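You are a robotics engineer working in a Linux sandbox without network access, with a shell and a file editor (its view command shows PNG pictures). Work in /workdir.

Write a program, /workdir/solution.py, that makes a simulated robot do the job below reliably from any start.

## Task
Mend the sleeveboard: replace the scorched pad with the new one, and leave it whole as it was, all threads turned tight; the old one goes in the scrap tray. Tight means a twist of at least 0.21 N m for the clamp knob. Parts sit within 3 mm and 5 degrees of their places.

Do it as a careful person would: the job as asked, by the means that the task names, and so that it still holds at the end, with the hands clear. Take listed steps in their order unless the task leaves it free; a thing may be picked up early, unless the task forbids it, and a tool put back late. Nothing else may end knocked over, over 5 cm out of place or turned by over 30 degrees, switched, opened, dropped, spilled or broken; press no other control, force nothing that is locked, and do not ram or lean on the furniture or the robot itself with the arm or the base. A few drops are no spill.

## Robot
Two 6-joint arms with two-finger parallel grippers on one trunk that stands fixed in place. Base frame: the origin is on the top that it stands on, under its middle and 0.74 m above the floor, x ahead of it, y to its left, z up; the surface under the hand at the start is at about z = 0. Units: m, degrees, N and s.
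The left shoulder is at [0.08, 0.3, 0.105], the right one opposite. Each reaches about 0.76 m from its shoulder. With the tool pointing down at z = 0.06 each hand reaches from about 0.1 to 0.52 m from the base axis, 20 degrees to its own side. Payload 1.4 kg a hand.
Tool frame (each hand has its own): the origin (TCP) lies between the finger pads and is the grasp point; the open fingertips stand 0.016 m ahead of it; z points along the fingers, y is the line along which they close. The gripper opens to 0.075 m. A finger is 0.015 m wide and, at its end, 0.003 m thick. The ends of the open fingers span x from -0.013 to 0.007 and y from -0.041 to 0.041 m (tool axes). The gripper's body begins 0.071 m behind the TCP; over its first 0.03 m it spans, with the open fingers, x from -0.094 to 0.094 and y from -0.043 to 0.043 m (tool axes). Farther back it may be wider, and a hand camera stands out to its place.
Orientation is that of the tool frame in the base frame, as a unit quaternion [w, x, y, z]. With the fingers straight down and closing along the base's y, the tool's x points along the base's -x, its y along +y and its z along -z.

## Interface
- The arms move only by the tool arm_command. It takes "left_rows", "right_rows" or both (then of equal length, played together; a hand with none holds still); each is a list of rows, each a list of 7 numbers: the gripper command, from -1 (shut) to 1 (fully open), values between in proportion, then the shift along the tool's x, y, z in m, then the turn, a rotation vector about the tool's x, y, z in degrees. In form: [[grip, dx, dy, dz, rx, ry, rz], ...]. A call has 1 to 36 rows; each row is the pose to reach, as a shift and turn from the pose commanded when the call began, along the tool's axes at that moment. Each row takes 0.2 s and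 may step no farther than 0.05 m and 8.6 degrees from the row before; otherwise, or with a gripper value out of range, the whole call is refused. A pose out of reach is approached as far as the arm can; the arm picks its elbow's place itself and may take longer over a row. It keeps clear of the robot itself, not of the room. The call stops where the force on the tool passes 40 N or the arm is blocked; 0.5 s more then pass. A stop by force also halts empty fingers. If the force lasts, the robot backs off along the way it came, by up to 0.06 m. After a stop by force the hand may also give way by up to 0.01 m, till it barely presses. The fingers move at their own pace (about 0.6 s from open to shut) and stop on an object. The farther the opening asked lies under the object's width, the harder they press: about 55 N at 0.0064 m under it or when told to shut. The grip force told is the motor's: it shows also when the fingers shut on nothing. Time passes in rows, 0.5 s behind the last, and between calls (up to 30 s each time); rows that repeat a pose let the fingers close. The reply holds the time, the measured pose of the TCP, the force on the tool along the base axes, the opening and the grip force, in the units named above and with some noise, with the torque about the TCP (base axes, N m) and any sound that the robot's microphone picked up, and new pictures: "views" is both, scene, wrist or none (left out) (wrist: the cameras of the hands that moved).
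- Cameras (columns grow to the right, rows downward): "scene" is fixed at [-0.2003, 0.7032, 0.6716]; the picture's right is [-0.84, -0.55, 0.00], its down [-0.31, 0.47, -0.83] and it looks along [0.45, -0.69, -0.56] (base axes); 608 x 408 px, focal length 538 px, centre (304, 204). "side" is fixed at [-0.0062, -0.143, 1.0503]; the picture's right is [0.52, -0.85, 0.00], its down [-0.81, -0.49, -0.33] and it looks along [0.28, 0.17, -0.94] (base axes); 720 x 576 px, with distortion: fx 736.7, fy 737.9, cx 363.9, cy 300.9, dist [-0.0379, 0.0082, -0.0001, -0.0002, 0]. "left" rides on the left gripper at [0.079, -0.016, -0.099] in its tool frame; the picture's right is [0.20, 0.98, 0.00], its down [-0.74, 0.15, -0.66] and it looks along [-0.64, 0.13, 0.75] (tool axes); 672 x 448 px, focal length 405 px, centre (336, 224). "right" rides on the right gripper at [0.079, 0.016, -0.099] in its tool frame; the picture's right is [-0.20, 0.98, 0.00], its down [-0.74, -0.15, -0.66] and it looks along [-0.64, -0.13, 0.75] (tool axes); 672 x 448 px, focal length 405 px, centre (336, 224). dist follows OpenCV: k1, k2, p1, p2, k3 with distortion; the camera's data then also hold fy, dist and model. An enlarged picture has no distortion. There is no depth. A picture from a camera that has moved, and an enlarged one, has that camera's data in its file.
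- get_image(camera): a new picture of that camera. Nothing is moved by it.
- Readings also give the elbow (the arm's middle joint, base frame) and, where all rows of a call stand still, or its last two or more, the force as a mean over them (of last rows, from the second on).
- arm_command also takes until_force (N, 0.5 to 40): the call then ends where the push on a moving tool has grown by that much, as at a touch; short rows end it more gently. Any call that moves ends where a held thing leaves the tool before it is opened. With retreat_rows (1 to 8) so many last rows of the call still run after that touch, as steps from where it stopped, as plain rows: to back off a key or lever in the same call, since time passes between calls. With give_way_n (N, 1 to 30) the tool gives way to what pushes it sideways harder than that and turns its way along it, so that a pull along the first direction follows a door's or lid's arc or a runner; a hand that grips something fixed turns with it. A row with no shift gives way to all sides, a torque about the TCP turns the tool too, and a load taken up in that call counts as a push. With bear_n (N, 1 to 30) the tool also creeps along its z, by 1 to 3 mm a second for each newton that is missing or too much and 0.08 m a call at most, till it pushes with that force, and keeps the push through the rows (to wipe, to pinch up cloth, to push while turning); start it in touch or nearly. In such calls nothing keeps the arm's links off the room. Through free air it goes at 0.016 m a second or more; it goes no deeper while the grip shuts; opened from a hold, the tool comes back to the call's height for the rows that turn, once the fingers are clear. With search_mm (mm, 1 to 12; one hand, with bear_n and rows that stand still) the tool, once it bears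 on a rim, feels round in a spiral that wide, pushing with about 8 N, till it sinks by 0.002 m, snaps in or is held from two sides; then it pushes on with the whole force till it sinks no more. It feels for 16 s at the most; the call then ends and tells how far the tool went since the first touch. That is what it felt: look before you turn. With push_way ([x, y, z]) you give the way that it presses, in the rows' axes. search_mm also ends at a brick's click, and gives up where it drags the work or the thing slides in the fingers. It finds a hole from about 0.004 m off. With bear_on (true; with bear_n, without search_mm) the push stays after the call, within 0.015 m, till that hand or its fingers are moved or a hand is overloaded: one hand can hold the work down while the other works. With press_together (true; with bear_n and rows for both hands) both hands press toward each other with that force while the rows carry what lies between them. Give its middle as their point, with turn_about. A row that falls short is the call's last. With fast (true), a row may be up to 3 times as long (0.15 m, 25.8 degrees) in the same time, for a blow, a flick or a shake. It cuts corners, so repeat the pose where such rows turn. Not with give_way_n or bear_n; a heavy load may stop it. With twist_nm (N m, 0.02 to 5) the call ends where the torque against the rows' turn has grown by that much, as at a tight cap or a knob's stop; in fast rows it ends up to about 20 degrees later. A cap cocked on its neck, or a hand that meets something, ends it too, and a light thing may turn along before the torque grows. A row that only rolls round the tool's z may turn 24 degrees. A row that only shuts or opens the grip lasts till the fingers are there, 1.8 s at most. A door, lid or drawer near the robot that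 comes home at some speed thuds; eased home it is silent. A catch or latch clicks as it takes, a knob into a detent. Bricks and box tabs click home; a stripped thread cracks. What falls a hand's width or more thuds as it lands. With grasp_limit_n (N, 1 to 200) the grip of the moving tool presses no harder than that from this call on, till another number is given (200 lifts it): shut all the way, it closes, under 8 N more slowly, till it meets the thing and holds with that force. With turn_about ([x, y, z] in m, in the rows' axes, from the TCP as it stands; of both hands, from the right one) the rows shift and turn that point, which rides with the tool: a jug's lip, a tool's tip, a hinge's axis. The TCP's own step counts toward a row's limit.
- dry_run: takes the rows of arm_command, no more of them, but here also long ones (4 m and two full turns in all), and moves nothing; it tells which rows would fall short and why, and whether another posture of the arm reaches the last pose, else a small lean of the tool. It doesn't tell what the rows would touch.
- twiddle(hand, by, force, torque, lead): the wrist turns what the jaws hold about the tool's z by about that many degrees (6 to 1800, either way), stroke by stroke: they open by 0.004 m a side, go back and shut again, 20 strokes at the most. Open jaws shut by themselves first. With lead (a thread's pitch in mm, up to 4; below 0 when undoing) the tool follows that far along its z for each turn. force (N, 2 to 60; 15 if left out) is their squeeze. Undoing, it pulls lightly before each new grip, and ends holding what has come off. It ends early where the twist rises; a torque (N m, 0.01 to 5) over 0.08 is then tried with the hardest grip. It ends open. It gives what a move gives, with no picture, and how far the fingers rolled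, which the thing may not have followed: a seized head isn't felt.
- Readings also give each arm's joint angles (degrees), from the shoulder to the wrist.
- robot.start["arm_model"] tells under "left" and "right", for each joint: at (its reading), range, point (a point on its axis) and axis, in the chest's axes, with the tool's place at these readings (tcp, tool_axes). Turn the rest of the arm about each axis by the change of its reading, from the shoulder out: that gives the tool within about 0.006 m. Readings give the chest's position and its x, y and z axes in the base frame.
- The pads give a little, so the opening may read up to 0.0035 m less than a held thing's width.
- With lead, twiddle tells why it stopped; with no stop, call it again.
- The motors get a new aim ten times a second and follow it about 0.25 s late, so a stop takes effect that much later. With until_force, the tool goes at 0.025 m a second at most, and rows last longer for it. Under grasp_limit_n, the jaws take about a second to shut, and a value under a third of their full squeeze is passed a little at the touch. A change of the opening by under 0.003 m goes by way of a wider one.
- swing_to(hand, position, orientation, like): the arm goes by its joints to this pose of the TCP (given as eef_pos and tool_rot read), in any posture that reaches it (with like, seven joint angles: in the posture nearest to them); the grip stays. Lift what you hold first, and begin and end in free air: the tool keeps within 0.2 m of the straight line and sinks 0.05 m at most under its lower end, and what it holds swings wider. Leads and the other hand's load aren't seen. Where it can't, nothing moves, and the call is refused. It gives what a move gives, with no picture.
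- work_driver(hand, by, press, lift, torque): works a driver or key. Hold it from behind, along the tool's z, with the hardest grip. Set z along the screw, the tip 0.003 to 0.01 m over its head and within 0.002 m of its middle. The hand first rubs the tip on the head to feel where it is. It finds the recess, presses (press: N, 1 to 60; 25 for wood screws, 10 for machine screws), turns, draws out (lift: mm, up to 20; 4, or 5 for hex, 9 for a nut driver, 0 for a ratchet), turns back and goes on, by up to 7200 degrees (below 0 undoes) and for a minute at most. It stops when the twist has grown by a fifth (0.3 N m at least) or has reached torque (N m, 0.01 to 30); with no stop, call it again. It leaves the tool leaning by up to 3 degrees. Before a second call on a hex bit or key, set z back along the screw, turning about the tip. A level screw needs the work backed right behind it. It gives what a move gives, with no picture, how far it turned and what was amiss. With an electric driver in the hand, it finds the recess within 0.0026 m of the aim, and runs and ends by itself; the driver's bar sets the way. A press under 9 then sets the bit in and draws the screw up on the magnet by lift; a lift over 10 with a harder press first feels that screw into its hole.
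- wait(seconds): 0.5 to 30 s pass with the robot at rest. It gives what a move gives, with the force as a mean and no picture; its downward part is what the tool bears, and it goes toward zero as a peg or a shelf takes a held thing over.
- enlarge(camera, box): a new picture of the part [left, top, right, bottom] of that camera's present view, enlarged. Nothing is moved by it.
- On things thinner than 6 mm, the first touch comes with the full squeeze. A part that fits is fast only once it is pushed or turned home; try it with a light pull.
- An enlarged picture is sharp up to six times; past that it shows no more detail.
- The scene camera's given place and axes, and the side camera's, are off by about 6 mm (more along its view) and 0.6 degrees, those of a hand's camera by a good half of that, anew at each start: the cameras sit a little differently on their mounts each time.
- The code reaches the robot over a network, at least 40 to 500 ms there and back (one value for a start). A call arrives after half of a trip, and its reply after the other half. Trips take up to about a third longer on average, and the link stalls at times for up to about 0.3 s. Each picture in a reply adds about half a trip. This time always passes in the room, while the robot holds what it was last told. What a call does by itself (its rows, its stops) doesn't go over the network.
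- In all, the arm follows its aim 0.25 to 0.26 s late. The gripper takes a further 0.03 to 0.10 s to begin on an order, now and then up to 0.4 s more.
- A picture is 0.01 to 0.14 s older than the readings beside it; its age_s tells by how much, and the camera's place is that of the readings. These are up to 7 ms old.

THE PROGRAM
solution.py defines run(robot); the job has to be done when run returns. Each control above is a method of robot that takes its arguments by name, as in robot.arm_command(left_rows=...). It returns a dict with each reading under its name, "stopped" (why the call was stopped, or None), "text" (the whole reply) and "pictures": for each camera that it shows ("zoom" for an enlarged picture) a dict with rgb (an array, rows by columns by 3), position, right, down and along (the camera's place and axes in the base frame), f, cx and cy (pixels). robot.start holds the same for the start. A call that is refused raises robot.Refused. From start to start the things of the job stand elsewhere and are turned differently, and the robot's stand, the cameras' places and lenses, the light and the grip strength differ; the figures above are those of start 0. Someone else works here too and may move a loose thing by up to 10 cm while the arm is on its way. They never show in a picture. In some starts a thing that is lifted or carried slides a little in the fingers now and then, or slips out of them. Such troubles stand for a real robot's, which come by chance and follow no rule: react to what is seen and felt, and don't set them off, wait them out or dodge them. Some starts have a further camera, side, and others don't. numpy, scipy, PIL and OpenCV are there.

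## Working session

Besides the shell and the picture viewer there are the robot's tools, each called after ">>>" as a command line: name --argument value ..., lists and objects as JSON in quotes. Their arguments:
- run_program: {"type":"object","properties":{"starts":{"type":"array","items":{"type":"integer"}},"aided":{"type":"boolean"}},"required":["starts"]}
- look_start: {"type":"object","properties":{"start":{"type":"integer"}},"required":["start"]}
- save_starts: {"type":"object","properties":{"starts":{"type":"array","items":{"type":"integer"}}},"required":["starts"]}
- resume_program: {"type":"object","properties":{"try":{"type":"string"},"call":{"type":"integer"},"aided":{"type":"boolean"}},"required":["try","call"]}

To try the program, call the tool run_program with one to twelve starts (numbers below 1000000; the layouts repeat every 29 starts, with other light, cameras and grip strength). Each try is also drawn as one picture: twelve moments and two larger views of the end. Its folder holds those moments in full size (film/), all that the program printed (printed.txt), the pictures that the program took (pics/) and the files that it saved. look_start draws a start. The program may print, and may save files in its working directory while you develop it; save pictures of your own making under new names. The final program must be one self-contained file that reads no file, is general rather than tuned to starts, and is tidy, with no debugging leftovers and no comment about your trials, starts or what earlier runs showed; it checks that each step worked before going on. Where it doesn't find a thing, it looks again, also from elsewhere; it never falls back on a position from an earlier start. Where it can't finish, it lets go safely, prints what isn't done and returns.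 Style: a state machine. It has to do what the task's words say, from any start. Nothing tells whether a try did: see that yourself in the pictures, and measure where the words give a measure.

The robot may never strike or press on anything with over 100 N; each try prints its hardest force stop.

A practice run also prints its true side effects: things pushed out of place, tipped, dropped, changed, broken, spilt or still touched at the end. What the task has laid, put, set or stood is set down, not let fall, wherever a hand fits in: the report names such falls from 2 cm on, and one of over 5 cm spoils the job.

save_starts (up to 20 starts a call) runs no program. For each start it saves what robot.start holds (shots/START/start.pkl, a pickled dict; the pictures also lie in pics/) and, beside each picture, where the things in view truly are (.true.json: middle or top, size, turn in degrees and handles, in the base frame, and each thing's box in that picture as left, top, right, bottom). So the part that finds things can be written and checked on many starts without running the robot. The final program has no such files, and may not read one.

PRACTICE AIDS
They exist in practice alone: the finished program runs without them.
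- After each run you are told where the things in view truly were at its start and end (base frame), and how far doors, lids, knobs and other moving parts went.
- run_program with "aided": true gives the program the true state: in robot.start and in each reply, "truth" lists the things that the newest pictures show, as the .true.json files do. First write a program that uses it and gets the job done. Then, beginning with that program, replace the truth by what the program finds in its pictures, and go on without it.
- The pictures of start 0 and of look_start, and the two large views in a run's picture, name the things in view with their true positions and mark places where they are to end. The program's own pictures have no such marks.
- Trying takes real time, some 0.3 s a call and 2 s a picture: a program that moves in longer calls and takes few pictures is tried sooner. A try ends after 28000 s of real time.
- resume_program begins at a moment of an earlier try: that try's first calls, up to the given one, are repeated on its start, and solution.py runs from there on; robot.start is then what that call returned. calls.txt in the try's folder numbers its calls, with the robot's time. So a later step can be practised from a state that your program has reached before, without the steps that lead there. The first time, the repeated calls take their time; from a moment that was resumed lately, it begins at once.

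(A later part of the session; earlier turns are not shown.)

```bash
cd /workdir && cat src/70_plan.py
```

```text
# ---------------------------------------------------------------- planning

HAND = np.array([(x, y, -0.071) for x in np.linspace(-0.094, 0.094, 7) for y in (-0.043, 0, 0.043)]
                + [(x, y, -0.04) for x in (-0.055, -0.025, 0.005) for y in (-0.05, 0.05)]
                + [(0.115, -0.04, -0.085), (0.115, 0, -0.085), (0.115, 0.04, -0.085), (0.115, 0, -0.135)]
                + [(x, y, -0.2) for x, y in disc(-0.044, 0.075, 6)])
TIPS = np.array([(-0.009, 0, 0.016), (0.007, 0, 0.016), (-0.034, 0.003, -0.016), (0.006, 0.006, -0.016)])
WIDTH = {"plate": 0.044, **dict.fromkeys(PADS, 0.056), **dict.fromkeys(KNOBS, 0.031)}
LIFT = {"plate": 0.034, **dict.fromkeys(PADS, 0.049), **dict.fromkeys(KNOBS, 0.027)}
STRAIGHT_LIFT = {**LIFT, **dict.fromkeys(KNOBS, 0.010)}
FOCUS = {"frame": (0.08, 0, 0.08), **dict.fromkeys(PADS, (-0.03, 0, 0.016))}
MAST = np.maximum(0.11 * (np.linalg.norm(GRID, axis=2) < 0.055), (np.abs(GRID[..., 1]) < 0.035) * (0.16 - 2 * GRID[..., 0]) * (GRID[..., 0] < 0.03))
REST = 35
DROOP = 9 * DEG
KNOB_YAWS = np.arange(0, 360, 5) * DEG


def tips(opening):
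    return np.vstack([(TIPS + Y * opening / 2) * (1, side, 1) for side in (-1, 1)])


def leaning(x, y, z, heading, lean, roll=0.0):
    """The tool pointing down, leaned towards a heading and rolled about itself."""
    return flat(x, y, z, heading) @ pose(turn=rot(np.multiply.outer(-lean, Y))) @ flat(yaw=roll) @ DOWN


def grasps_of(name):
    """The ways to hold a thing across its width, as tool poses in its frame, and what speaks against each."""
    spots = np.arange(-0.09, 0.02, 0.015) if name in PADS else [-0.002 * (name in KNOBS)]
    headings, leans = ([0], np.arange(0, 21, 4)) if name in KNOBS else ([0, 180], np.arange(-24, 25, 4))
    x, heading, lean = (a.ravel() for a in np.meshgrid(spots, np.array(headings) * DEG, leans * DEG))
    grasps = leaning(x, 0, 0, heading, lean) @ flat(z=-0.009)
    grasps[:, 2, 3] += 0.0025 - carry(grasps, TIPS)[..., 2].min(1)
    return grasps, (lean / (20 * DEG)) ** 2 + ((x + 0.015) / 0.06) ** 2


def squared(name, grasp):
    """A grasp as the shut fingers leave it: centred on the thing and square to its sides."""
    if name in KNOBS:
        grasp = flat(yaw=-yaw_of(grasp @ DOWN)) @ grasp
    way = np.sign(grasp[1, 1])
    return leaning(grasp[0, 3], 0, grasp[2, 3], np.arccos(way), np.arctan2(grasp[0, 2] * way, -grasp[2, 2]))


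def drooped(grasps):
    """Grasps of a pad as they are once its nose has sunk in the fingers."""
    return pose(grasps[:, :3, 3], rot(Y * DROOP) @ grasps[:, :3, :3])


def above(arm, tool, lift):
    """A tool pose lifted straight up; where the wrist can't bend that far, it leans outward as little as it must."""
    axis = unit(np.cross(tool[:3, 3] - arm.chain.foot, Z))
    tools = pose(tool[:3, 3] + lift * Z, rot(np.outer(np.arange(0, 30), axis) * DEG) @ tool[:3, :3])
    return tools[np.argmax(arm.room(arm.joints(tools)) > 1.5 * DEG)]


def lookout(arm, outward, roll=0.0):
    """A pose high over the table, at an angle round the arm's foot."""
    heading = arm.outward * outward * DEG
    x, y, _ = arm.chain.foot + rot(Z * heading) @ X * 0.22
    return above(arm, leaning(x, y, 0, heading, 6 * DEG, roll * DEG), 0.187)


def alike(name, T):
    """All poses that are as good as this one."""
    return T @ flat(yaw=KNOB_YAWS if name in KNOBS else np.zeros(1))


def outline_of(name):
    edges = SHAPES[name].edges
    foot = edges[edges[:, 2] == 0, :3]
    return foot[::max(1, len(foot) // (8 if name in KNOBS else 12 if name == "plate" else 28))]


class Planner:
    """Chooses grasps, places, viewpoints and paths on a map of the heights of all that stands on the table."""

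    def __init__(self, world, eyes):
        self.world, self.eyes, self.random = world, eyes, np.random.default_rng(0)
        self.origins = {}
        self.parked = {arm.side: self.drawn([(arm_shape(other, other.joints(lookout(other, REST))), np.eye(4))])
                       for arm, other in itertools.permutations(world.arms.values())}

    def drawn(self, shapes):
        heights = np.zeros(GRID.shape[:2], np.float32)
        for corners in sorted((carry(T, c) for shape, T in shapes for c in shape.corners), key=lambda c: c[:, 2].max()):
            cv2.fillConvexPoly(heights, cv2.convexHull(cells(corners).astype(np.int32)), float(corners[:, 2].max()))
        return heights

    def footprint(self, names, margin):
        covered = self.drawn([(SHAPES[name], self.world.place(name)) for name in names]) > 0
        return grow(covered.astype(np.uint8), margin / CELL) > 0

    def note_vacated(self, name):
        """The table is bare where a thing is being lifted from it, and the thing could go back there."""
        vacated = self.footprint([name], 0.025)
        self.eyes.bare[vacated] = self.eyes.seen[vacated] = 0.5
        self.origins[name] = self.world.place(name)

    def heights(self, arm=None, without=(), margin=0.010):
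        """Known things stand at their heights. What was not seen bare is taken to be cluttered, and higher at the back."""
        world, eyes, x = self.world, self.eyes, GRID[..., 0]
        things = {name: (SHAPES[name], world.place(name)) for name in world.things() if world.parents[name] not in world.arms}
        bare = (eyes.seen > 0.08) & (eyes.bare > 0.55 * eyes.seen) | self.footprint(things, 0.025)
        bare = (bare & ~self.footprint(world.children(LOST), 0.1)).astype(np.uint8)
        cluttered = 1 - grow(1 - grow(1 - grow(bare, 1), 4), 3)
        clutter = np.clip(0.06 + 1.8 * (x - 0.47), 0.06 if "frame" in things else 0.135, 0.3)
        shapes = [thing for name, thing in things.items() if name not in without]
        for other in world.arms.values() if arm else ():
            if other is not arm:
                shapes += [(arm_shape(other, other.angles), np.eye(4))]
                shapes += [(SHAPES[name], world.place(name)) for name in world.children(other.side)]
        heights = np.maximum(self.drawn(shapes), cluttered * clutter)
        return grow(np.maximum(heights, MAST).astype(np.float32), margin / CELL)

    @staticmethod
    def on_map(image, points):
        at = np.clip(cells(points), 0, np.array(image.shape[::-1]) - 1)
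        return image[at[..., 1], at[..., 0]]

    def clearance(self, arm, angles, heights, points):
        """How far the arm, with these points of the tool frame, stays above the map, away from itself and off its axis."""
        bones, points = arm.bones(angles), carry(arm.tool_at(angles), points)
        shoulder, upper = bones[..., :1, :], bones[..., 1:2, :] - bones[..., :1, :]
        along = np.clip(np.sum((points - shoulder) * upper, -1) / np.sum(upper ** 2, -1), -0.3, 1)
        own = np.linalg.norm(points - shoulder - along[..., None] * upper, axis=-1) - 0.036
        points = np.concatenate([points, shoulder + upper * np.linspace(0.3, 1, 4)[:, None] - 0.045 * Z], -2)
        off_axis = np.linalg.norm((bones[..., 3, :] - arm.chain.foot)[..., :2], axis=-1) - 0.085
        return np.min([(points[..., 2] - self.on_map(heights, points)).min(-1), own.min(-1), off_axis], 0)

    def carried(self, arm):
        """Points on the hand and on what it holds."""
        points = [HAND, tips(arm.opening)]
        return np.vstack(points + [carry(self.world.local(name), outline_of(name)) for name in self.world.children(arm.side)])

    def postures(self, arm, n, around, scatter):
        """Random joint angles within reach that put the hand above the things, round about a place."""
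        uniform = lambda low, high: self.random.uniform(low, high, n)
        out = around[..., :2] + self.random.normal(size=(n, 2)) * scatter - arm.chain.foot[:2]
        x, y = (arm.chain.foot[:2] + unit(out) * np.clip(np.linalg.norm(out, axis=1), 0.17, uniform(0.3, 0.44))[:, None]).T
        heading, lean, roll = np.arctan2(out[:, 1], out[:, 0]), uniform(0, 32) * DEG, uniform(-112, 112) * DEG
        angles = arm.joints(leaning(x, y, uniform(0.09, 0.25), heading, lean, roll))
        return angles[arm.room(angles) > 4 * DEG]

    def route(self, arm, goal):
        """Joint angles from here to the goal, by way of two postures that keep the hand and its load clear."""
        start, heights, points = arm.angles, self.heights(arm), self.carried(arm)
        clear = lambda angles: self.clearance(arm, angles, heights, points)
        weights = np.array([1, 1, 1, 0.6, 0.6, 0.7 if arm.held in PADS else 0.25])
        share = np.linspace(0, 1, int(np.clip(np.abs((goal - start) * weights).max() / (5 * DEG), 8, 24)))[1:, None]

        def rate(vias):
            ends = np.stack(np.broadcast_arrays(start, vias[:, 0], vias[:, 1], goal), 1)
            legs = np.diff(ends, axis=1)
            gaps = clear(ends[:, :3, None] + legs[:, :, None] * share)
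            lengths = np.linalg.norm(legs * weights, axis=2)
            near = (np.maximum(0, 0.03 - gaps) / 0.01) ** 3
            return lengths.sum(1) + (near.mean(2) * (lengths + 0.05)).sum(1) + 0.1 * near.max((1, 2)), gaps.min((1, 2))

        best = np.linspace(start, goal, 4)[None, 1:3]
        enough = min(0.022, clear(start) - 0.001, clear(goal) - 0.001)
        if rate(best)[1][0] < enough or min(clear(start), clear(goal)) < 0.022 and arm.off(arm.tool_at(goal)) > 0.07:
            places = arm.tool_at(np.linspace(start, goal, 600))[:, :3, 3]
            pool = self.postures(arm, 600, places, 0.06)
            pairs = self.random.integers(len(pool), size=(150, 2))
            vias = np.concatenate([best, pool[np.sort(pairs, axis=1)]])
            vias[1:, :, 5] = start[5] + (goal[5] - start[5]) * np.sort(self.random.uniform(size=(150, 2)), axis=1)
            for scatter in np.array([12, 8, 5, 3, 0]) * DEG:
                vias = vias[arm.room(vias).min(1) > min(3 * DEG, arm.room(best).min()) - 1e-9]
                top = vias[np.argsort(rate(vias)[0])[:6]]
                vias = np.concatenate([top, np.repeat(top, 16, 0) + self.random.normal(size=(16 * len(top), 2, 6)) * scatter])
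            best = top[:1]
            if rate(best)[1][0] < min(0.004, enough - 0.004):
                raise Trouble(f"the {arm.side} hand has no clear way")
        ends = [start, *best[0], goal]
        path = []
        for a, b in zip(ends, ends[1:]):
            tools = arm.tool_at(np.linspace(a, b, 9))
            sweep = np.linalg.norm(np.diff(carry(tools, points), axis=0), axis=2).sum(0).max()
            path.append(np.linspace(a, b, int(sweep / (0.025 if arm.held else 0.04)) + 2)[1:])
        return np.vstack(path)

    def vantage(self, arm, name, roll=None, tools=None):
        """The tool pose, of these or of any, from which the hand's camera learns most about a thing; or None."""
        world, camera, picture = self.world, arm.side + " camera", self.eyes.lenses[arm.side]
        focus = carry(world.place(name), FOCUS.get(name, (0, 0, 0.01)))
        angles = self.postures(arm, 4000, focus, 0.08) if tools is None else arm.joints(tools)
        seen = carry(inv(arm.tool_at(angles) @ world.local(camera)), focus[None])[:, 0]
        keep = (seen[:, 2] > 0.12) & (np.abs(seen[:, :2] / seen[:, 2:] + (0, 0.12)) < (0.55, 0.33)).all(1) | (tools is not None)
        keep &= (arm.room(angles) > 3 * DEG) & (self.clearance(arm, angles, self.heights(arm), self.carried(arm)) > 0.012)
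        angles, seen = angles[keep], seen[keep]
        effort = np.linalg.norm(angles - arm.angles, axis=1) * 0.3 if roll is None else np.abs(angles[:, 5] - roll) * 3
        names, shape = self.eyes.group(name)
        riding = [(fingers_shape(arm.opening), inv(world.local(camera)))]
        riding += [(SHAPES[held], riding[0][1] @ world.local(held)) for held in world.children(arm.side)]
        standing = [other for other in world.things() if other not in names and world.parents[other] != arm.side]
        best = (-np.inf, None)
        for k in np.argsort(effort + 5 * seen[:, 2] + self.random.uniform(size=len(seen)))[:20]:
            tool = arm.tool_at(angles[k])
            back = inv(tool @ world.local(camera))
            others = riding + [(SHAPES[other], back @ world.place(other)) for other in standing]
            edges = Edges(picture, shape, back @ world.place(name), others)
            if edges.n >= 25:
                information = edges.rate.T @ edges.rate * min(1, 60 / edges.n)
                gain = np.linalg.slogdet(np.eye(6) + information @ spread(2, 1))[1] / 2 + np.log(edges.n)
                best = max(best, (gain - effort[k], tool), key=lambda pair: pair[0])
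        return best[1]

    def handling(self, arm, name, poses, grasps):
        """What speaks against taking a thing from each pose, or bringing it there, with each grasp; inf rules it out."""
        tools = poses[:, None] @ grasps
        low, high = (arm.joints(shifted(tools, Z * z)) for z in (0, STRAIGHT_LIFT[name]))
        room = np.minimum(arm.room(low), arm.room(high))
        reach = np.linalg.norm((tools[..., :3, 3] - arm.chain.foot)[..., :2], axis=-1)
        ok = (room > 2 * DEG) & (reach > 0.11)
        cost = np.maximum(0, 2 - room / (3.5 * DEG)) ** 2 + (np.maximum(0, reach - 0.33) / 0.14) ** 2
        beneath = [name, "tray"] + (["frame", *self.world.children("frame")] if poses[0, 2, 3] > 0.05 else [])
        heights = np.maximum(self.heights(None, [name]), grow(self.parked[arm.side], 0.03 / CELL))
        body = self.clearance(arm, low[ok], heights, HAND)
        ends = carry(tools[ok], tips(WIDTH[name] + 0.016))
        blocked = (ends[..., 2] < self.on_map(self.heights(None, beneath, 0.005), ends)).mean(-1)
        cost[ok] += np.where(body > -0.005, (np.maximum(0, 0.02 - body) / 0.012) ** 2, np.inf) + 8 * blocked
        return np.where(ok, cost, np.inf)

    def onto(self, name, poses, costs=0.0):
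        """A goal: it gives, for an arm and its grasps, the cost of each and the pose that the thing is to get."""
        def goal(arm, grasps):
            if not len(poses):
                return np.full(len(grasps), np.inf), grasps
            cost = self.handling(arm, name, poses, grasps) + np.reshape(costs, (-1, 1))
            return cost.min(0), poses[cost.argmin(0)]
        return goal

    def strokes(self, arm, name, seat, grasps):
        """For each grasp of a knob on its seat: a cost, and the lowest and highest yaw of the longest stroke."""
        plans = []
        for costs in self.handling(arm, name, alike(name, seat), grasps).T:
            ok, run, best = np.tile(costs < 6, 2), 0, (0, 0)
            for k, good in enumerate(ok):
                run = (run + 1) * good
                best = max(best, (run - 1, k))
            sweep, high = np.array(best) * 5 * DEG
            plans.append((np.median(costs[ok[:len(costs)]]) + 12 / sweep if sweep > 40 * DEG else np.inf, high - sweep, high))
        return np.array(plans).T

    def onto_stud(self, name, seat):
        def goal(arm, grasps):
            cost, _, high = self.strokes(arm, name, seat, grasps)
            return cost, seat @ flat(yaw=high)
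        return goal

    def spots(self, name):
        """Poses in which a thing lies free on the bare table, and what speaks against each."""
        taken = self.heights(None, [name], 0) > 0
        taken |= (self.eyes.seen < 0.08) & ~self.footprint([name] * (self.world.parents[name] is None), 0.025)
        for arm in self.world.arms.values():
            taken |= np.linalg.norm(GRID - arm.chain.foot[:2], axis=2) < 0.09
        gaps = cv2.distanceTransform((~taken).astype(np.uint8), cv2.DIST_L2, 5) * CELL
        x, y, yaw = self.random.uniform((0.06, -0.55, -np.pi), (0.48, 0.55, np.pi), (12000, 3)).T
        poses = np.concatenate([self.origins.get(name, np.eye(4))[None], flat(x, y, 0, yaw)])
        gap = self.on_map(gaps, carry(poses, outline_of(name))).min(1)
        keep = np.flatnonzero(gap > 0.015)[:900]
        return poses[keep], (np.maximum(0, 0.06 - gap[keep]) / 0.025) ** 2

    def onto_table(self, name):
        poses, costs = self.spots(name)
        return self.onto(name, poses, costs + 4 * np.linalg.norm(poses[:, :2, 3] - self.world.place(name)[:2, 3], axis=1))

    def transfer(self, name, goal):
        """The arm and grasp that bring a thing to its goal; and, where one can't, a place to put it down between."""
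        grasps, against = grasps_of(name)
        here, arms = alike(name, self.world.place(name)), list(self.world.arms.values())
        taking = np.array([self.handling(arm, name, here, grasps) + against for arm in arms])
        ending = np.array([goal(arm, grasps)[0] for arm in arms])
        if name in PADS:
            ending = ending + np.clip([goal(arm, drooped(grasps))[0] for arm in arms] - np.minimum(ending, 99), 0, 3)
        total, spot = taking.min(1) + ending, None
        least = (taking.min() + (ending + against).min()) + 2.5
        if total.min() > least:
            poses, costs = self.spots(name)
            if len(poses):
                between = np.array([self.handling(arm, name, poses, grasps) for arm in arms])
                onward = (between + (ending + against)[:, None]).min((0, 2)) + 0.3 * costs
                relay = taking.min(1)[:, None] + between + onward[:, None] + 2.5
                if relay.min() < total.min():
                    best = np.unravel_index(relay.argmin(), relay.shape)[1]
                    total, spot = relay[:, best], poses[best]
        if not np.isfinite(total.min()):
            raise Trouble(f"no hand can bring the {name} to its place")
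        a, k = np.unravel_index(total.argmin(), total.shape)
        return arms[a], inv(here[0]) @ here[taking[a, :, k].argmin()] @ grasps[k], spot
```

```bash
cd /workdir && cat src/80_hands.py src/85_knobs.py
```

```text
# ---------------------------------------------------------------- handling things

SEATS = {"plate": flat(0.1, 0, PAD_TOP), **dict.fromkeys(PADS, flat(0.1, 0, WOOD_TOP)),
         **{knob: flat(x, 0, PLATE_TOP) for knob, x in zip(KNOBS, STUDS)}}
SEATED = spread(np.array([0.5, 0.5, 0.2]), np.array([0.1, 0.1, 0.7]))
GRIPPED = spread(np.array([1.0, 0.25, 0.8]), np.array([0.4, 1.5, 0.4]))
LAID = RESTING + spread(np.array([1.5, 1.5, 0]), np.array([0, 0, 1]))
PUSH = 0.004
IN_TRAY = flat(z=TRAY_FLOOR, yaw=np.array([0, np.pi])) @ flat(0.0975)
PECKS = np.array([(0, 0), (0, 0), (0, 2), (0, -2), (2, 0), (-2, 0), (2, 2), (-2, -2), (2, -2), (-2, 2)]) * MM


class Hands:
    """What the two arms can do: go, look, search, take, lay down and slip over the studs."""

    def __init__(self, robot):
        self.world = World()
        self.arms = [Arm(robot, self.world, side) for side in ("left", "right")]
        self.eyes = Eyes(robot, self.world)
        self.plan = Planner(self.world, self.eyes)

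    def travel(self, arm, T, within=0.004):
        if arm.off(T) > 0.015 and not arm.play(self.plan.route(arm, arm.joints(T))) and arm.stopped != "out of reach":
            raise Trouble(f"the {arm.side} arm was stopped: {arm.stopped}")
        arm.reach(T, within)

    def rest(self, arm):
        """Takes a hand out of the way; a pad in it is swung to the outside."""
        tools = [lookout(arm, REST, roll) for roll in ((-95, 95) if arm.held in PADS else (0,))]
        if arm.held in PADS:
            tools.sort(key=lambda tool: -arm.outward * carry(tool @ self.world.local(arm.held), -X)[1])
        if arm.off(tools[0]) > 0.04:
            self.travel(arm, tools[0])

    def go(self, arm, T, within=0.004):
        """Goes to a pose, with the other arm out of the way."""
        for other in self.arms:
            if other is not arm:
                self.rest(other)
        self.travel(arm, T, within)

    def rise(self, arm, lift):
        arm.reach(above(arm, arm.tool, lift), 0.003, step=0.008)

    def look(self, arm, *names):
        """Follows these things with a hand's camera; tells of each whether it is there, or None if that doesn't show."""
        view = self.eyes.view(arm.side)
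        there = {name: self.eyes.track(view, name) for name in names if self.world.known(name)}
        self.eyes.note_table(view)
        return there

    def sight(self, arm, name, *others):
        """Makes sure of a thing with a hand's camera, which the others help to place, and if need be with the fixed ones."""
        there = [self.look(arm, *others, name).get(name)]
        vague = there[0] is None or name == "tray" or name == "frame" and self.world.doubt_between(arm.side, name) > 0.002
        if vague and self.world.known(name):
            there += [self.eyes.track(view, name) for view in self.eyes.overviews()]
        if there[0] is False or False in there and True not in there:
            self.world.forget(name)
        if not self.world.known(name) or True not in there:
            raise Trouble(f"the {name} is not seen where it was")

    def nearest_arms(self, name):
        place = self.world.place(name)[:3, 3]
        return sorted(self.arms, key=lambda arm: np.linalg.norm(place - arm.chain.foot) + bool(arm.held))

    def visit(self, name):
        """Takes a hand's camera to where it sees a thing well; gives that arm, or None."""
        for arm in self.nearest_arms(name):
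            tool = self.plan.vantage(arm, name)
            if tool is not None:
                self.go(arm, tool, 0.008)
                return arm
        return None

    def lookouts(self, name):
        """Brings the hands' cameras to one lookout after the other, the nearest to a thing's last place first."""
        last = self.world.place(name)[:2, 3]
        stops = [(arm, lookout(arm, outward, roll)) for arm in self.arms if not arm.held
                 for outward, roll in ((-70, 0), (-35, 0), (0, 0), (35, 0), (70, 0), (-20, 95), (-20, -95), (20, 95), (20, -95))]
        for arm, tool in sorted(stops, key=lambda stop: np.linalg.norm(carry(stop[1], (-0.14, 0, 0.17))[:2] - last)):
            self.go(arm, tool, 0.01)
            yield arm

    def find(self, views, name, refuted):
        """Looks for a thing in these views: on the table, and a part also on its seat and on the board."""
        world, heights, hints = self.world, [0.0], []
        if world.known(name):
            hints.append((world.place(name), ROUGH + RESTING))
        if name in SEATS:
            hints.append((world.place("frame") @ SEATS[name], SEATED + spread(Z * 4 * (name in KNOBS), 0)))
        if name in SMALL:
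            tops = {"frame": WOOD_TOP, "plate": PLATE_TOP, **dict.fromkeys(PADS, PAD_TOP)}
            heights += [BASE_TOP, *{tops[part] for part in ("frame", *world.children("frame")) if part in tops and part != name}]
        return self.eyes.find(views, name, [z for z in heights if z < world.place(name)[2, 3] + 0.01], hints, refuted)

    def confirm(self, name, refuted):
        """Tells whether a find holds up in two looks from near by."""
        arm = self.visit(name)
        if arm is None or not self.find([self.eyes.view(arm.side), *self.eyes.overviews()], name, refuted):
            return False
        arm = self.visit(name)
        return arm is not None and self.look(arm, name)[name]

    def search(self, name):
        """Finds a thing with all cameras, from more and more places."""
        last, refuted = self.world.place(name), []
        for arm in itertools.chain([None], self.lookouts(name)):
            if self.find(self.eyes.overviews() + ([self.eyes.view(arm.side)] if arm else []), name, refuted):
                found, sure = self.world.place(name), False
                try:
                    sure = self.confirm(name, refuted)
                finally:
                    if not sure:
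                        self.world.put(name, LOST, last, ROUGH)
                if sure:
                    return self.note_support(name)
                refuted.append(found)
        raise Trouble(f"the {name} is nowhere to be seen")

    def seated(self, name):
        """Whether a part sits over its studs; a knob may stand at any height on its thread."""
        miss = untwist(inv(self.world.place("frame") @ SEATS[name]) @ self.world.place(name))
        if name in KNOBS:
            return np.hypot(*miss[:2]) < 0.003 and -0.002 < miss[2] < 0.009
        return np.linalg.norm(miss[:3]) < 0.003 and np.linalg.norm(miss[3:]) < 5 * DEG

    def in_tray(self, name):
        if not self.world.known("tray"):
            return False
        points = carry(inv(self.world.place("tray")) @ self.world.place(name), outline_of(name))
        return bool((np.abs(points) < (0.180, 0.054, TRAY_FLOOR + 0.006)).all())

    def note_support(self, name):
        """A part that is seen on its seat, or the old pad in the tray, rides on that from now on."""
        if name in SEATS and self.seated(name):
            self.world.attach(name, "frame")
        elif name == "old pad" and self.in_tray(name):
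            self.world.attach(name, "tray")

    def holds(self, arm, name):
        return -0.0045 < arm.opening - WIDTH[name] < 0.002

    def hover(self, arm, name, grasp):
        """Brings the open fingers over a thing and looks until they stand right above the grasp."""
        over = lambda: above(arm, self.world.place(name) @ grasp, LIFT[name])
        arm.jaws(WIDTH[name] + (0.016 if name in KNOBS else 0.019))
        for _ in range(3):
            self.go(arm, over(), 0.001)
            self.sight(arm, name, "frame")
            if arm.off(over()) < 0.004:
                return
        raise Trouble(f"the {name} does not keep its place")

    def descend(self, arm, name, grasp):
        tool = self.world.place(name) @ grasp
        arm.straight(above(arm, tool, 0.6 * LIFT[name]), 0.006)
        if self.lower(arm, tool) > 0.0025:
            raise Trouble(f"the fingers meet something beside the {name}")
        arm.reach(tool, 0.001)

    def lower(self, arm, T):
        """Goes down to a pose, or till something holds the hand up; gives the height that is left."""
        aim = left = arm.tool[2, 3] - T[2, 3]
        while left > 0.001 and left - aim < 3 * PUSH:
            step, before = min(PUSH, left), left
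            aim -= step
            done = arm.straight(shifted(T, aim * Z), 0.002, free=False)
            left = arm.tool[2, 3] - T[2, 3]
            bears = left - aim > (0.8 if arm.force[2] > 2.5 else 1.7) * PUSH
            if not done or bears and before - left < 0.3 * step:
                break
        return left

    def take_over(self, arm, name):
        """From now on the thing rides in this hand."""
        T = inv(squared(name, inv(self.world.place(name)) @ arm.tool))
        self.world.put(name, arm.side, T, in_hand(T, GRIPPED))

    def check_hold(self, arm, *others):
        """Makes sure that the hand still has its thing, and tells whether the camera shows how that lies in it."""
        name = arm.held
        for _ in range(2):
            seen = self.look(arm, *others, name)[name]
            if not self.holds(arm, name):
                raise Trouble(f"the {name} has left the fingers")
            if seen is not False:
                return True
            self.world.loosen(name, in_hand(self.world.local(name), 4 * SLID))
        return False

    def aim(self, arm):
        """Looks at the held part and the board together."""
        if not self.check_hold(arm):
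            raise Trouble(f"the {arm.held} does not lie right in the fingers")
        self.sight(arm, "frame")

    def take(self, arm, name, grasp):
        self.hover(arm, name, grasp)
        self.descend(arm, name, grasp)
        arm.jaws(0)
        if not self.holds(arm, name):
            raise Trouble(f"the fingers did not close on the {name}")
        if self.world.place(name)[2, 3] < 0.002:
            self.plan.note_vacated(name)
        self.take_over(arm, name)
        self.withdraw(arm, LIFT[name])
        self.check_hold(arm)

    def destination(self, arm, goal):
        """The pose that a goal wants for the held thing; None if the hand, as it holds it, can't bring it there."""
        cost, poses = goal(arm, inv(self.world.local(arm.held))[None])
        return poses[0] if np.isfinite(cost[0]) else None

    def let_go(self, arm, parent, T, cov):
        """Opens the hand, which has just set its thing down at T in the parent's frame, and sees it lie there."""
        name = arm.held
        arm.ease()
        arm.jaws(WIDTH[name] + 0.016)
        self.world.put(name, parent, T, cov)
        self.rise(arm, LIFT[name])
        self.sight(arm, name, "frame")

    def set_down(self, arm, tool):
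        """Lowers the held thing till it bears on something; gives how far above this tool pose that is."""
        return self.lower(arm, shifted(tool, -1.5 * PUSH * Z)) - 1.5 * PUSH

    def lay(self, arm, T, on=None):
        """Lays the held thing down at T in the frame of the tray, or on the table."""
        world, name = self.world, arm.held
        tool = lambda: world.place(on) @ T @ inv(world.local(name))
        self.go(arm, above(arm, tool(), LIFT[name]), 0.002)
        self.check_hold(arm)
        if on:
            self.sight(arm, on)
        arm.reach(above(arm, tool(), LIFT[name]), 0.002)
        arm.straight(shifted(tool(), 0.022 * Z), 0.005)
        if self.set_down(arm, tool()) > 0.005:
            raise Trouble(f"something is in the way under the {name}")
        now = world.place(name)
        self.let_go(arm, None, flat(*now[:2, 3], T[2, 3], yaw_of(now)), LAID)
        self.note_support(name)

    def slip_on(self, arm):
        """Lowers the held pad or plate over the studs. It aims from beside them, where the part does not hide the board."""
        world, name = self.world, arm.held
        over = STUD_TOP - SEATS[name][2, 3]
        tool = lambda x, y, z: world.place("frame") @ flat(x, y, z) @ SEATS[name] @ inv(world.local(name))
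        for peck in PECKS:
            beside = self.plan.vantage(arm, "frame", tools=tool(0, np.linspace(-0.06, 0.06, 13), over + 0.016))
            self.go(arm, tool(0, 0, over + 0.016) if beside is None else beside, 0.002)
            self.aim(arm)
            arm.reach(tool(*peck, over + 0.012), 0.001, step=0.006)
            self.check_hold(arm, "frame")
            arm.reach(tool(*peck, over + 0.004), 0.0005, step=0.002)
            if self.lower(arm, tool(*peck, over - 0.006)) < 0.003 and self.set_down(arm, tool(0, 0, 0)) < 0.003:
                return self.let_go(arm, "frame", SEATS[name], SEATED)
            self.withdraw(arm, tool(0, 0, over + 0.012)[2, 3] - arm.tool[2, 3])
        raise Trouble(f"the {name} does not go over the studs")

    def withdraw(self, arm, lift):
        if not arm.straight(above(arm, arm.tool, lift), 0.004, free=False) and arm.stopped != "out of reach":
            raise Trouble(f"the {arm.side} hand could not be lifted: {arm.stopped}")


# ---------------------------------------------------------------- turning a knob

FREE_RISE = STUD_TOP - PLATE_TOP
NEAR_SEAT = 0.0025
PULL = 0.003
TURN_GRIP, TWIST_GRIP = 30, 45
SEATING_TWIST, TIGHT_TWIST = 0.25, 0.5
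TURNED = spread(np.array([0.1, 0.1, 0.5]), np.array([0.05, 0.05, 0.01]))


class Winder:
    """Turns a knob on its stud, stroke by stroke between two yaws. Rise is the knob's height over its seat."""

    def __init__(self, hands, arm, name, grasp):
        self.hands, self.world, self.arm, self.name, self.grasp = hands, hands.world, arm, name, grasp
        cost, self.low, self.high = hands.plan.strokes(arm, name, self.world.place("frame") @ SEATS[name], grasp[None])[:, 0]
        if not np.isfinite(cost):
            raise Trouble(f"the {arm.side} hand has no room to turn the {name}")
        self.rise = 0.0

    def tool(self, yaw, rise):
        return self.world.place("frame") @ SEATS[self.name] @ flat(z=rise, yaw=yaw) @ self.grasp

    def yaw(self):
        yaw, middle = yaw_of(inv(self.world.place("frame")) @ self.arm.tool @ inv(self.grasp)), (self.low + self.high) / 2
        return middle + wrap(yaw - middle)

    def swing(self, to, step, pitch=0.0, push=0.0, **options):
        """Carries the hand round the stud; tells whether it went unhindered. Where the arm can't follow, strokes shrink."""
        arm, start = self.arm, self.yaw()
        yaws = np.linspace(start, to, int(abs(to - start) / step) + 2)[1:]
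        rise = lambda yaw: np.clip(self.rise + (yaw - start) / (2 * np.pi) * pitch, 0, FREE_RISE)
        done = arm.play(arm.joints(self.tool(yaws, rise(yaws) - push)), not pitch, fast=bool(step > 8 * DEG), **options)
        self.rise = rise(self.yaw())
        if not done and arm.stopped == "out of reach":
            self.low, self.high = (self.low, self.yaw() - 5 * DEG) if to > start else (self.yaw() + 5 * DEG, self.high)
            if self.high - self.low < 30 * DEG:
                raise Trouble(f"the {arm.side} hand has no room to turn the {self.name}")
            return True
        return done

    def turn(self, to, push=0.0):
        """Turns the knob along its thread; tells whether it got there, or whether the twist rose before."""
        step = (7 if self.rise > NEAR_SEAT else 4.5) * DEG
        return self.swing(to, step, PITCH, push, twist_nm=SEATING_TWIST)

    def twist_by_steps(self, to):
        """Turns on in small steps with a firm grip and gives the twist after each, while the fingers stay on the knob."""
        arm, way = self.arm, np.sign(to - self.yaw())
        arm.jaws(0, TWIST_GRIP)
        for yaw in np.arange(self.yaw(), to, way * 2 * DEG)[1:]:
            moved = arm.play(arm.joints(self.tool(np.array([yaw, yaw]), self.rise)), free=False)
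            if not moved or np.linalg.norm((arm.tool - self.tool(self.yaw(), self.rise))[:2, 3]) > 0.005:
                return
            yield -way * arm.torque[2]

    def shut(self):
        self.arm.jaws(0, TURN_GRIP)
        if not self.hands.holds(self.arm, self.name):
            raise Trouble(f"the fingers did not close on the {self.name}")

    def on_stud(self):
        self.world.put(self.name, "frame", SEATS[self.name] @ flat(z=self.rise), TURNED)

    def open(self):
        self.arm.ease()
        self.arm.jaws(WIDTH[self.name] + 0.016)
        self.on_stud()

    def measure(self):
        """Looks at the board, and at how high the knob stands."""
        self.hands.sight(self.arm, self.name, "frame")
        self.rise = max(0.0, self.world.local(self.name)[2, 3] - PLATE_TOP)

    def begin(self, yaw):
        """Puts the open fingers round the knob."""
        self.rise = self.world.local(self.name)[2, 3] - PLATE_TOP
        self.on_stud()
        self.hands.hover(self.arm, self.name, flat(yaw=yaw) @ self.grasp)
        self.hands.descend(self.arm, self.name, flat(yaw=yaw) @ self.grasp)
        self.measure()

    def regrip(self, yaw):
        """Opens the fingers and takes them back for the next stroke."""
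        self.open()
        if not self.swing(yaw, 20 * DEG):
            raise Trouble(f"the open hand was stopped at the {self.name}: {self.arm.stopped}")
        self.measure()
        self.arm.reach(self.tool(self.yaw(), self.rise), 0.0012)

    def comes_off(self):
        """Pulls at the knob with some ten newtons, and keeps hold of it if it follows."""
        arm, start = self.arm, self.arm.tool
        arm.straight(above(arm, start, 0.009), 0.002, free=False)
        if arm.tool[2, 3] - start[2, 3] < 0.0035:
            arm.straight(start, 0.003, free=False)
            return False
        self.world.put(self.name, arm.side, inv(self.grasp), in_hand(inv(self.grasp), GRIPPED))
        arm.jaws(0)
        return True

    def loosen(self):
        """Breaks a tight knob loose."""
        twists = []
        for twist_now in self.twist_by_steps(self.high):
            twists.append(twist_now)
            if len(twists) > 4 and max(twists[-2:]) < SEATING_TWIST:
                return

    def undo(self):
        """Turns the knob off its stud and lifts it. At the thread's upper end it comes away only under a pull."""
        self.begin(self.low)
        for _ in range(int(4000 * DEG / (self.high - self.low))):
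            self.shut()
            if not self.turn(self.high, -PULL * (self.rise > NEAR_SEAT)) and self.rise < NEAR_SEAT:
                self.loosen()
            if self.rise > FREE_RISE - NEAR_SEAT and self.comes_off():
                self.hands.rise(self.arm, 0.016)
                self.hands.check_hold(self.arm, "frame")
                return
            self.regrip(self.low)
        raise Trouble(f"the {self.name} does not come off")

    def start_thread(self):
        """Sets the held knob on its stud and turns it till a light pull shows that the thread has taken."""
        hands, arm = self.hands, self.arm
        for peck in PECKS[:6] / 2:
            tool = lambda rise: shifted(self.tool(self.high, rise), (*peck, 0))
            hands.go(arm, above(arm, tool(0), LIFT[self.name]), 0.002)
            for gap in (0.009, 0.003):
                hands.aim(arm)
                self.grasp = inv(self.world.local(self.name))
                arm.reach(tool(FREE_RISE + gap), 0.0005, step=0.003)
            if hands.lower(arm, tool(FREE_RISE - PUSH)) > PUSH + 0.003:
                raise Trouble(f"something is in the way under the {self.name}")
            self.rise = FREE_RISE - 0.0006
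            self.on_stud()
            arm.jaws(0, TURN_GRIP)
            self.turn(self.low, push=0.002)
            if not self.comes_off():
                self.open()
                hands.rise(arm, 0.02)
                return self.measure()
        raise Trouble(f"the thread of the {self.name} does not take")

    def twist_up(self):
        """Tells whether the twist goes on rising up to its mark, which allows for the joints' friction."""
        twists = [0.0]
        for twist_now in self.twist_by_steps(self.low):
            twists.append(twist_now)
            if min(twists[-2:]) > TIGHT_TWIST:
                return True
            if len(twists) > 12 and max(twists[-3:]) < 0.6 * SEATING_TWIST:
                break
        return False

    def screw_down(self):
        """One stroke down the thread; tells whether the knob is tight at its end."""
        for _ in range(3):
            if self.yaw() < self.low + 10 * DEG or self.turn(self.low):
                break
            if self.twist_up():
                return True
        return False

    def tighten(self):
        """Runs the knob down till the twist rises, and turns it tight."""
        self.begin(self.high)
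        for _ in range(int(4000 * DEG / (self.high - self.low))):
            self.shut()
            if self.screw_down():
                self.open()
                self.hands.rise(self.arm, LIFT[self.name])
                return self.measure()
            self.regrip(self.high)
        raise Trouble(f"the {self.name} does not get tight")
```

```bash
cd /workdir && cat src/88_job.py; cat devtail.py; cat sol_dev.py
```

```text
# ---------------------------------------------------------------- the job

MISHAPS = 30


class Job:
    """The state machine. Each state does one step, checks it and gives the next state."""

    def __init__(self, robot):
        self.robot, self.hands = robot, Hands(robot)
        self.world, self.plan = self.hands.world, self.hands.plan
        self.mishaps, self.tight, self.kept_hold = 0, set(), False
        self.surveys = [self.find_board, self.calibrate]
        for name, (x, y) in {"frame": (0.2, 0), "tray": (0.4, 0), "new pad": (0.3, 0.3)}.items():
            self.world.put(name, LOST, flat(x, y), spread(1, 1))
        for name in ("old pad", *SMALL):
            self.world.put(name, "frame", SEATS[name], spread(0.25, 0.15))

    def run(self):
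        state = self.rise
        while state:
            state = self.step(state)

    def step(self, state):
        try:
            return state()
        except (Trouble, self.robot.Refused) as trouble:
            print(f"Trouble: {trouble}.")
            self.mishaps += 1
            return self.recover if self.mishaps < MISHAPS else self.give_up

    def rise(self):
        for arm in self.hands.arms:
            self.hands.rise(arm, 0.05)
            arm.reach(lookout(arm, 0), 0.01, step=0.025)
            self.hands.rest(arm)
        return self.choose

    def choose(self):
        """The next state: first what is not known, then the next step; a hand lays aside what that step has no use for."""
        if self.surveys:
            return self.surveys[0]
        for name in ("frame", "tray", *PADS, *SMALL):
            if not self.world.known(name):
                return partial(self.search, name)
        state, name = self.next_step()
        for arm in self.hands.arms:
            if arm.held not in (None, name):
                return partial(self.put_aside, arm)
        return partial(state, name) if name else state

    def next_step(self):
        """The step that is due, from where the parts are, and the part that it concerns."""
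        on_board = self.world.children("frame")
        self.tight &= set(on_board)
        if "old pad" in on_board or not {"new pad", "plate"} <= set(on_board):
            for knob in KNOBS:
                if knob in on_board:
                    return self.undo_knob, knob
            if "plate" in on_board:
                return self.remove_part, "plate"
        if self.world.parents["old pad"] != "tray":
            return self.scrap_part, "old pad"
        for name in ("new pad", *SMALL):
            if name not in on_board:
                return self.fit_knob if name in KNOBS else self.fit_part, name
        for knob in KNOBS:
            if knob not in self.tight:
                return self.tighten_knob, knob
        return self.inspect, None

    def find_board(self):
        eyes = self.hands.eyes
        for arm in self.hands.lookouts("frame"):
            if eyes.find([*eyes.overviews(), eyes.view(arm.side)], "frame"):
                self.surveys = [self.calibrate]
                return self.choose
        raise Trouble("the sleeveboard is nowhere to be seen")

    def calibrate(self):
        """Each hand looks at the board from several postures, which shows its joints' errors, and at the table."""
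        hands = self.hands
        if not self.world.known("frame"):
            return self.find_board
        for arm in hands.nearest_arms("frame"):
            out = self.world.place("frame")[:2, 3] - arm.chain.foot[:2]
            hands.go(arm, lookout(arm, arm.outward * np.arctan2(out[1], out[0]) / DEG), 0.01)
            hands.sight(arm, "frame")
            for roll in (0, -70, 70):
                tool = self.plan.vantage(arm, "frame", roll * DEG)
                if tool is not None:
                    hands.go(arm, tool, 0.008)
                    hands.sight(arm, "frame")
            for outward, roll in ((-35, 0), (0, 0), (10, -95 * arm.outward), (REST, 0)):
                hands.go(arm, lookout(arm, outward, roll), 0.01)
                hands.look(arm, "frame")
        self.surveys = []
        return self.choose

    def search(self, name):
        self.hands.search(name)
        return self.choose

    def winder(self, knob):
        """A winder with the arm and the grasp that turn this knob best."""
        grasps, against = grasps_of(knob)
        seat = self.world.place("frame") @ SEATS[knob]
        costs = np.array([self.plan.strokes(arm, knob, seat, grasps)[0] + against for arm in self.hands.arms])
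        a, k = np.unravel_index(costs.argmin(), costs.shape)
        return Winder(self.hands, self.hands.arms[a], knob, grasps[k])

    def put_aside(self, arm):
        spot = self.hands.destination(arm, self.plan.onto_table(arm.held))
        if spot is None:
            raise Trouble(f"there is no place to put the {arm.held} down")
        self.hands.lay(arm, spot)
        return self.choose

    def fetch(self, name, goal):
        """Takes a thing in a hand that can bring it to its goal; gives that arm and the pose that the thing is to get.

        Where need be, one hand puts it down for the other. A thing that is still held after a trouble is kept for one
        more try, and taken anew for the next.
        """
        hands = self.hands
        arm = next((arm for arm in hands.arms if arm.held == name), None)
        keep = self.kept_hold = arm is not None and not self.kept_hold
        for _ in range(5):
            if arm is None:
                arm, grasp, between = self.plan.transfer(name, goal)
                hands.take(arm, name, grasp)
                keep, self.kept_hold = True, False
                if between is not None:
                    hands.lay(arm, between)
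            if arm.held and keep and hands.destination(arm, goal) is not None:
                return arm, hands.destination(arm, goal)
            if arm.held:
                self.put_aside(arm)
            arm = None
        raise Trouble(f"the {name} does not get within reach of its place")

    def undo_knob(self, knob):
        self.winder(knob).undo()
        return self.choose

    def remove_part(self, name):
        self.fetch(name, self.plan.onto_table(name))
        return self.choose

    def scrap_part(self, name):
        tray = self.world.place("tray")
        arm, place = self.fetch(name, self.plan.onto(name, tray @ IN_TRAY))
        self.hands.lay(arm, inv(tray) @ place, "tray")
        if self.world.parents[name] != "tray":
            raise Trouble(f"the {name} does not lie in the tray")
        return self.choose

    def fit_part(self, name):
        arm, _ = self.fetch(name, self.plan.onto(name, (self.world.place("frame") @ SEATS[name])[None]))
        self.hands.slip_on(arm)
        return self.choose

    def fit_knob(self, knob):
        arm, _ = self.fetch(knob, self.plan.onto_stud(knob, self.world.place("frame") @ SEATS[knob]))
        Winder(self.hands, arm, knob, inv(self.world.local(knob))).start_thread()
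        return self.choose

    def tighten_knob(self, knob):
        winder = self.winder(knob)
        winder.tighten()
        if winder.rise > NEAR_SEAT:
            raise Trouble(f"the {knob} binds above its seat")
        self.tight.add(knob)
        return self.choose

    def inspect(self):
        """A last look at the board and the tray."""
        for name in ("tray", "frame"):
            arm = self.hands.visit(name)
            for part in (name, *self.world.children(name)) if arm else ():
                if self.hands.look(arm, part)[part] is False or part in SEATS and name == "frame" and not self.hands.seated(part):
                    self.world.forget(part)
                    raise Trouble(f"the {part} is not in its place")
        return self.retire

    def retire(self):
        for arm in self.hands.arms:
            self.hands.rest(arm)
        print("The sleeveboard is mended.")
        return None

    def recover(self):
        """Notes what the hands still hold, and gets them clear of the work."""
        hands = self.hands
        for arm in hands.arms:
            arm.pause()
            arm.ease()
            if arm.held and not hands.holds(arm, arm.held):
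                self.world.forget(arm.held)
            if not arm.held and arm.grip < -0.99:
                arm.jaws(arm.opening + 0.016 if arm.opening > 0.02 else OPEN)
            if arm.tool[2, 3] < 0.16:
                hands.withdraw(arm, min(0.05, 0.165 - arm.tool[2, 3]))
        return self.choose

    def free_hand(self, arm):
        if arm.held:
            self.put_aside(arm)

    def give_up(self):
        """Lays down what the hands hold, takes them away and tells what is not done."""
        steps = [self.recover]
        for arm in self.hands.arms:
            steps += [partial(self.free_hand, arm), self.recover] * 3 + [partial(self.hands.rest, arm)]
        for step in steps:
            try:
                step()
            except (Trouble, self.robot.Refused) as trouble:
                print(f"Trouble: {trouble}.")
        places = {"old pad": "tray", **dict.fromkeys(("new pad", *SMALL), "frame")}
        undone = [f"the {name} is not in its place" for name, place in places.items() if self.world.parents[name] != place]
        undone += [f"the {knob} is not tightened" for knob in KNOBS if knob not in self.tight]
        print("Not done: " + "; ".join(undone or ["the last check"]) + ".")
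        return None


def run(robot):
    Job(robot).run()
# dev instrumentation: logging against truth, pickling for resume
import pickle,time,os,json,sys
import lib
from lib import *
tilt_of=lambda T:np.arccos(np.clip(T[2,2],-1,1))
REAL=None;TRUTH={};CALLS=[0];CLOCK=[0.];LAST=[None];T0=time.time()
class Proxy:
    def __getstate__(s): return {}
    @property
    def start(s): return REAL.start
    @property
    def Refused(s): return REAL.Refused
    def __getattr__(s,k):
        if k.startswith('__'): raise AttributeError(k)
        def call(**kw):
            CALLS[0]+=1;r=getattr(REAL,k)(**kw);CLOCK[0]=r.get('clock',CLOCK[0]);LAST[0]=r
            if r.get('truth'):
                got={}
                for t in r['truth']:
                    if 'centre' in t and not any(u['centre']==t['centre'] for u in got.get(t['name'],[])): got.setdefault(t['name'],[]).append(t)
                TRUTH.clear();TRUTH.update(got)
            if k=='arm_command':
                tx=r['text']
                if r['stopped'] or any(w in tx for w in('reach','short','sound','Sound','heard','thud','click','crack','left the','leaves')): log('   !!',' | '.join(l for l in tx.split('\n') if any(w in l for w in('stopped','reach','short','ound','heard','thud','click','crack','left the','leaves')))[:260])
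            return r
        return call
def log(*a): print('[%d %.0fs]'%(CALLS[0],CLOCK[0]),*a,flush=True)
TN={'frame':('sleeveboard frame',(0,0,.06)),'old pad':('scorched pad',(-.0975,0,.008)),'new pad':('new pad',(-.0975,0,.008)),'plate':('clamp plate',(0,0,.006)),'tray':('scrap tray',(0,0,.0125)),KNOBS[0]:('clamp knob',(0,0,.009)),KNOBS[1]:('clamp knob',(0,0,.009))}
def err(W,n):
    tn,off=TN[n]
    if tn not in TRUTH: return ''
    T=W.place(n);p=carry(T,off);t=min(TRUTH[tn],key=lambda t:np.linalg.norm(p-t['centre']))
    d=(p-t['centre'])*1e3;dy=wrap(yaw_of(T)-t.get('yaw',0)*DEG)/DEG
    if n in('plate','tray'): dy=(dy+90)%180-90
    return 'err %.1f %.1f %.1f yaw %.1f tilt %.1f/%s'%(*d,0 if n in KNOBS else dy,tilt_of(T)/DEG,t.get('tilt'))
FITS=[];OBS=[]
_fit=lib.fit_shape
def fit_shape2(*a,**k):
    f=_fit(*a,**k);FITS.append(f);return f
lib.fit_shape=fit_shape2
_track=Eyes.track
def track(s,view,name):
    FITS.clear();W=s.world;b=inv(W.place(view.camera))@W.place(name);t=time.process_time();r=_track(s,view,name);d=untwist(inv(b)@inv(W.place(view.camera))@W.place(name))
    if r is not None: log('  track',view.camera[:-7],name,r,' '.join('%.2f/%d'%(f.share,f.n) for f in (FITS[:2]+([max(FITS[2:],key=lambda f:f.share)] if FITS[2:] else []))),'moved %.1fmm %.1fdeg'%(np.linalg.norm(d[:3])*1e3,np.linalg.norm(d[3:])/DEG),err(W,name),'%.1fs'%(time.process_time()-t))
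    if r and view.camera[:-7] in W.arms:
        A=W.arms[view.camera[:-7]];f=max(FITS,key=lambda f:f.share);OBS.append(dict(call=CALLS[0],side=A.side,name=name,q=A.q,slack=A.slack,T=f.T,info=f.information,pull=f.pull,share=f.share,n=f.n,truth=dict(TRUTH),parent=W.parents[name],mount=W.local(view.camera),held=A.held));pickle.dump((OBS,{k:a.chain for k,a in W.arms.items()}),open('obs.pkl','wb'))
    if r is not None and (r is False or max(f.share for f in FITS)<(.5 if name in KNOBS else .7)):
        import vt;os.makedirs('dbg',exist_ok=True);cv2.imwrite('dbg/%04d_%s_%s.jpg'%(CALLS[0],view.camera[:-7],name.replace(' ','')),vt.draw(view.picture,FITS[:1],tag=name))
    return r
Eyes.track=track
def wrapm(cls,m,fmt=None):
    f=getattr(cls,m)
    def g(s,*a,**k):
        t=time.process_time();r=f(s,*a,**k)
        log(' ',m,*[x if isinstance(x,str) else x.side for x in a if isinstance(x,(str,Arm))],fmt(s,a,r) if fmt else '','cpu %.1f'%(time.process_time()-t));return r
    setattr(cls,m,g)
wrapm(Eyes,'find',lambda s,a,r:'%s %s'%(r,err(s.world,a[1]) if r else ''))
wrapm(Hands,'travel',lambda s,a,r:'to %s off %.1f'%((a[1][:3,3]*1e3).round(),a[0].off(a[1])*1e3))
wrapm(Hands,'lower',lambda s,a,r:'left %.1f side %s F %s'%(r*1e3,((a[0].tool[:2,3]-a[1][:2,3])*1e3).round(1),a[0].force))
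wrapm(Arm,'jaws',lambda s,a,r:'%s %.1f'%(s.side,s.opening*1e3))
wrapm(Planner,'transfer',lambda s,a,r:'%s x %.0f lean %.0f %s'%(r[0].side,r[1][0,3]*1e3,np.arccos(min(1,-r[1][2,2]))/DEG,'RELAY' if r[2] is not None else ''))
wrapm(Winder,'swing',lambda s,a,r:'%s yaw %.0f (%.0f..%.0f) rise %.2f off %s F %s T %s'%(r,s.yaw()/DEG,s.low/DEG,s.high/DEG,s.rise*1e3,(untwist(inv(s.tool(s.yaw(),s.rise))@s.arm.tool)[:3]*1e3).round(1),s.arm.force,s.arm.torque))
wrapm(Winder,'measure',lambda s,a,r:'rise %.2f true %s'%(s.rise*1e3,[t['centre'][2] for t in TRUTH.get('clamp knob',[])]))
wrapm(World,'doubt_between',lambda s,a,r:'%.1f'%(r*1e3))
wrapm(Hands,'note_support',lambda s,a,r:str(s.world.parents[a[0]]))
wrapm(Winder,'twist_up',lambda s,a,r:'%s yaw %.0f T %s'%(r,s.yaw()/DEG,TW[-9:]))
TW=[]
wrapm(Winder,'comes_off',lambda s,a,r:'%s F %s'%(r,s.arm.force))
SENDS=[];_send=Arm.send
def send(s,aims,passed=(),**o):
    a0,q0=s.aim.copy(),s.q.copy();r=_send(s,aims,passed,**o);TW.append(round(float(s.torque[2]),2));SENDS.append(dict(call=CALLS[0],side=s.side,aim0=a0,q0=q0,aims=np.array(aims),q=s.q,aim=s.aim,o=o,held=s.held,F=s.force,T=s.torque,ok=r,caller=[f.name for f in __import__('traceback').extract_stack()[-7:-1]]));return r
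Arm.send=send
def dump_map(J,tag):
    E=J.hands.eyes;h=J.plan.heights();im=np.dstack([E.bare/np.maximum(E.seen,1e-3)*(E.seen>.08),np.clip(h/.14,0,1),E.seen])*255
    os.makedirs('dbg',exist_ok=True);cv2.imwrite('dbg/map_%s.png'%tag,cv2.resize(np.ascontiguousarray(im.transpose(1,0,2)[::-1,::-1]).astype(np.uint8),None,fx=2,fy=2,interpolation=0))
_step=Job.step
STOP=[None]
def step(s,state):
    nm=getattr(state,'__name__',None) or state.func.__name__+' '+str([getattr(a,'held',a) for a in state.args])
    log('STATE',nm,'wall %.0f'%(time.time()-T0));os.makedirs('st',exist_ok=True)
    pickle.dump((s,state),open('st/%d.pkl'%CALLS[0],'wb'))
    if STOP[0] and STOP[0](nm): dump_map(s,'end');return None
    return _step(s,state)
Job.step=step
def begin(robot,resume=None,stop=None):
    global REAL;REAL=robot;STOP[0]=stop
    if resume:
        J,state=pickle.load(open(resume,'rb'));CALLS[0]=int(os.path.basename(resume)[:-4]);return J,state
    J=Job(Proxy());return J,J.rise
def go(robot,resume=None,stop=None):
    J,state=begin(robot,resume,stop)
    try:
        while state: state=J.step(state)
    finally:
        pickle.dump(SENDS,open('sends.pkl','wb'));dump_map(J,'end');log('END wall %.0f'%(time.time()-T0),[(a.error/DEG).round(1) for a in J.hands.arms])
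    return J
import sys; sys.path.insert(0,'/workdir')
import devtail
def run(robot):
    try: devtail.go(robot)
    except Exception:
        import traceback;devtail.log(traceback.format_exc()[-700:])
    print('\n'*3000)
```

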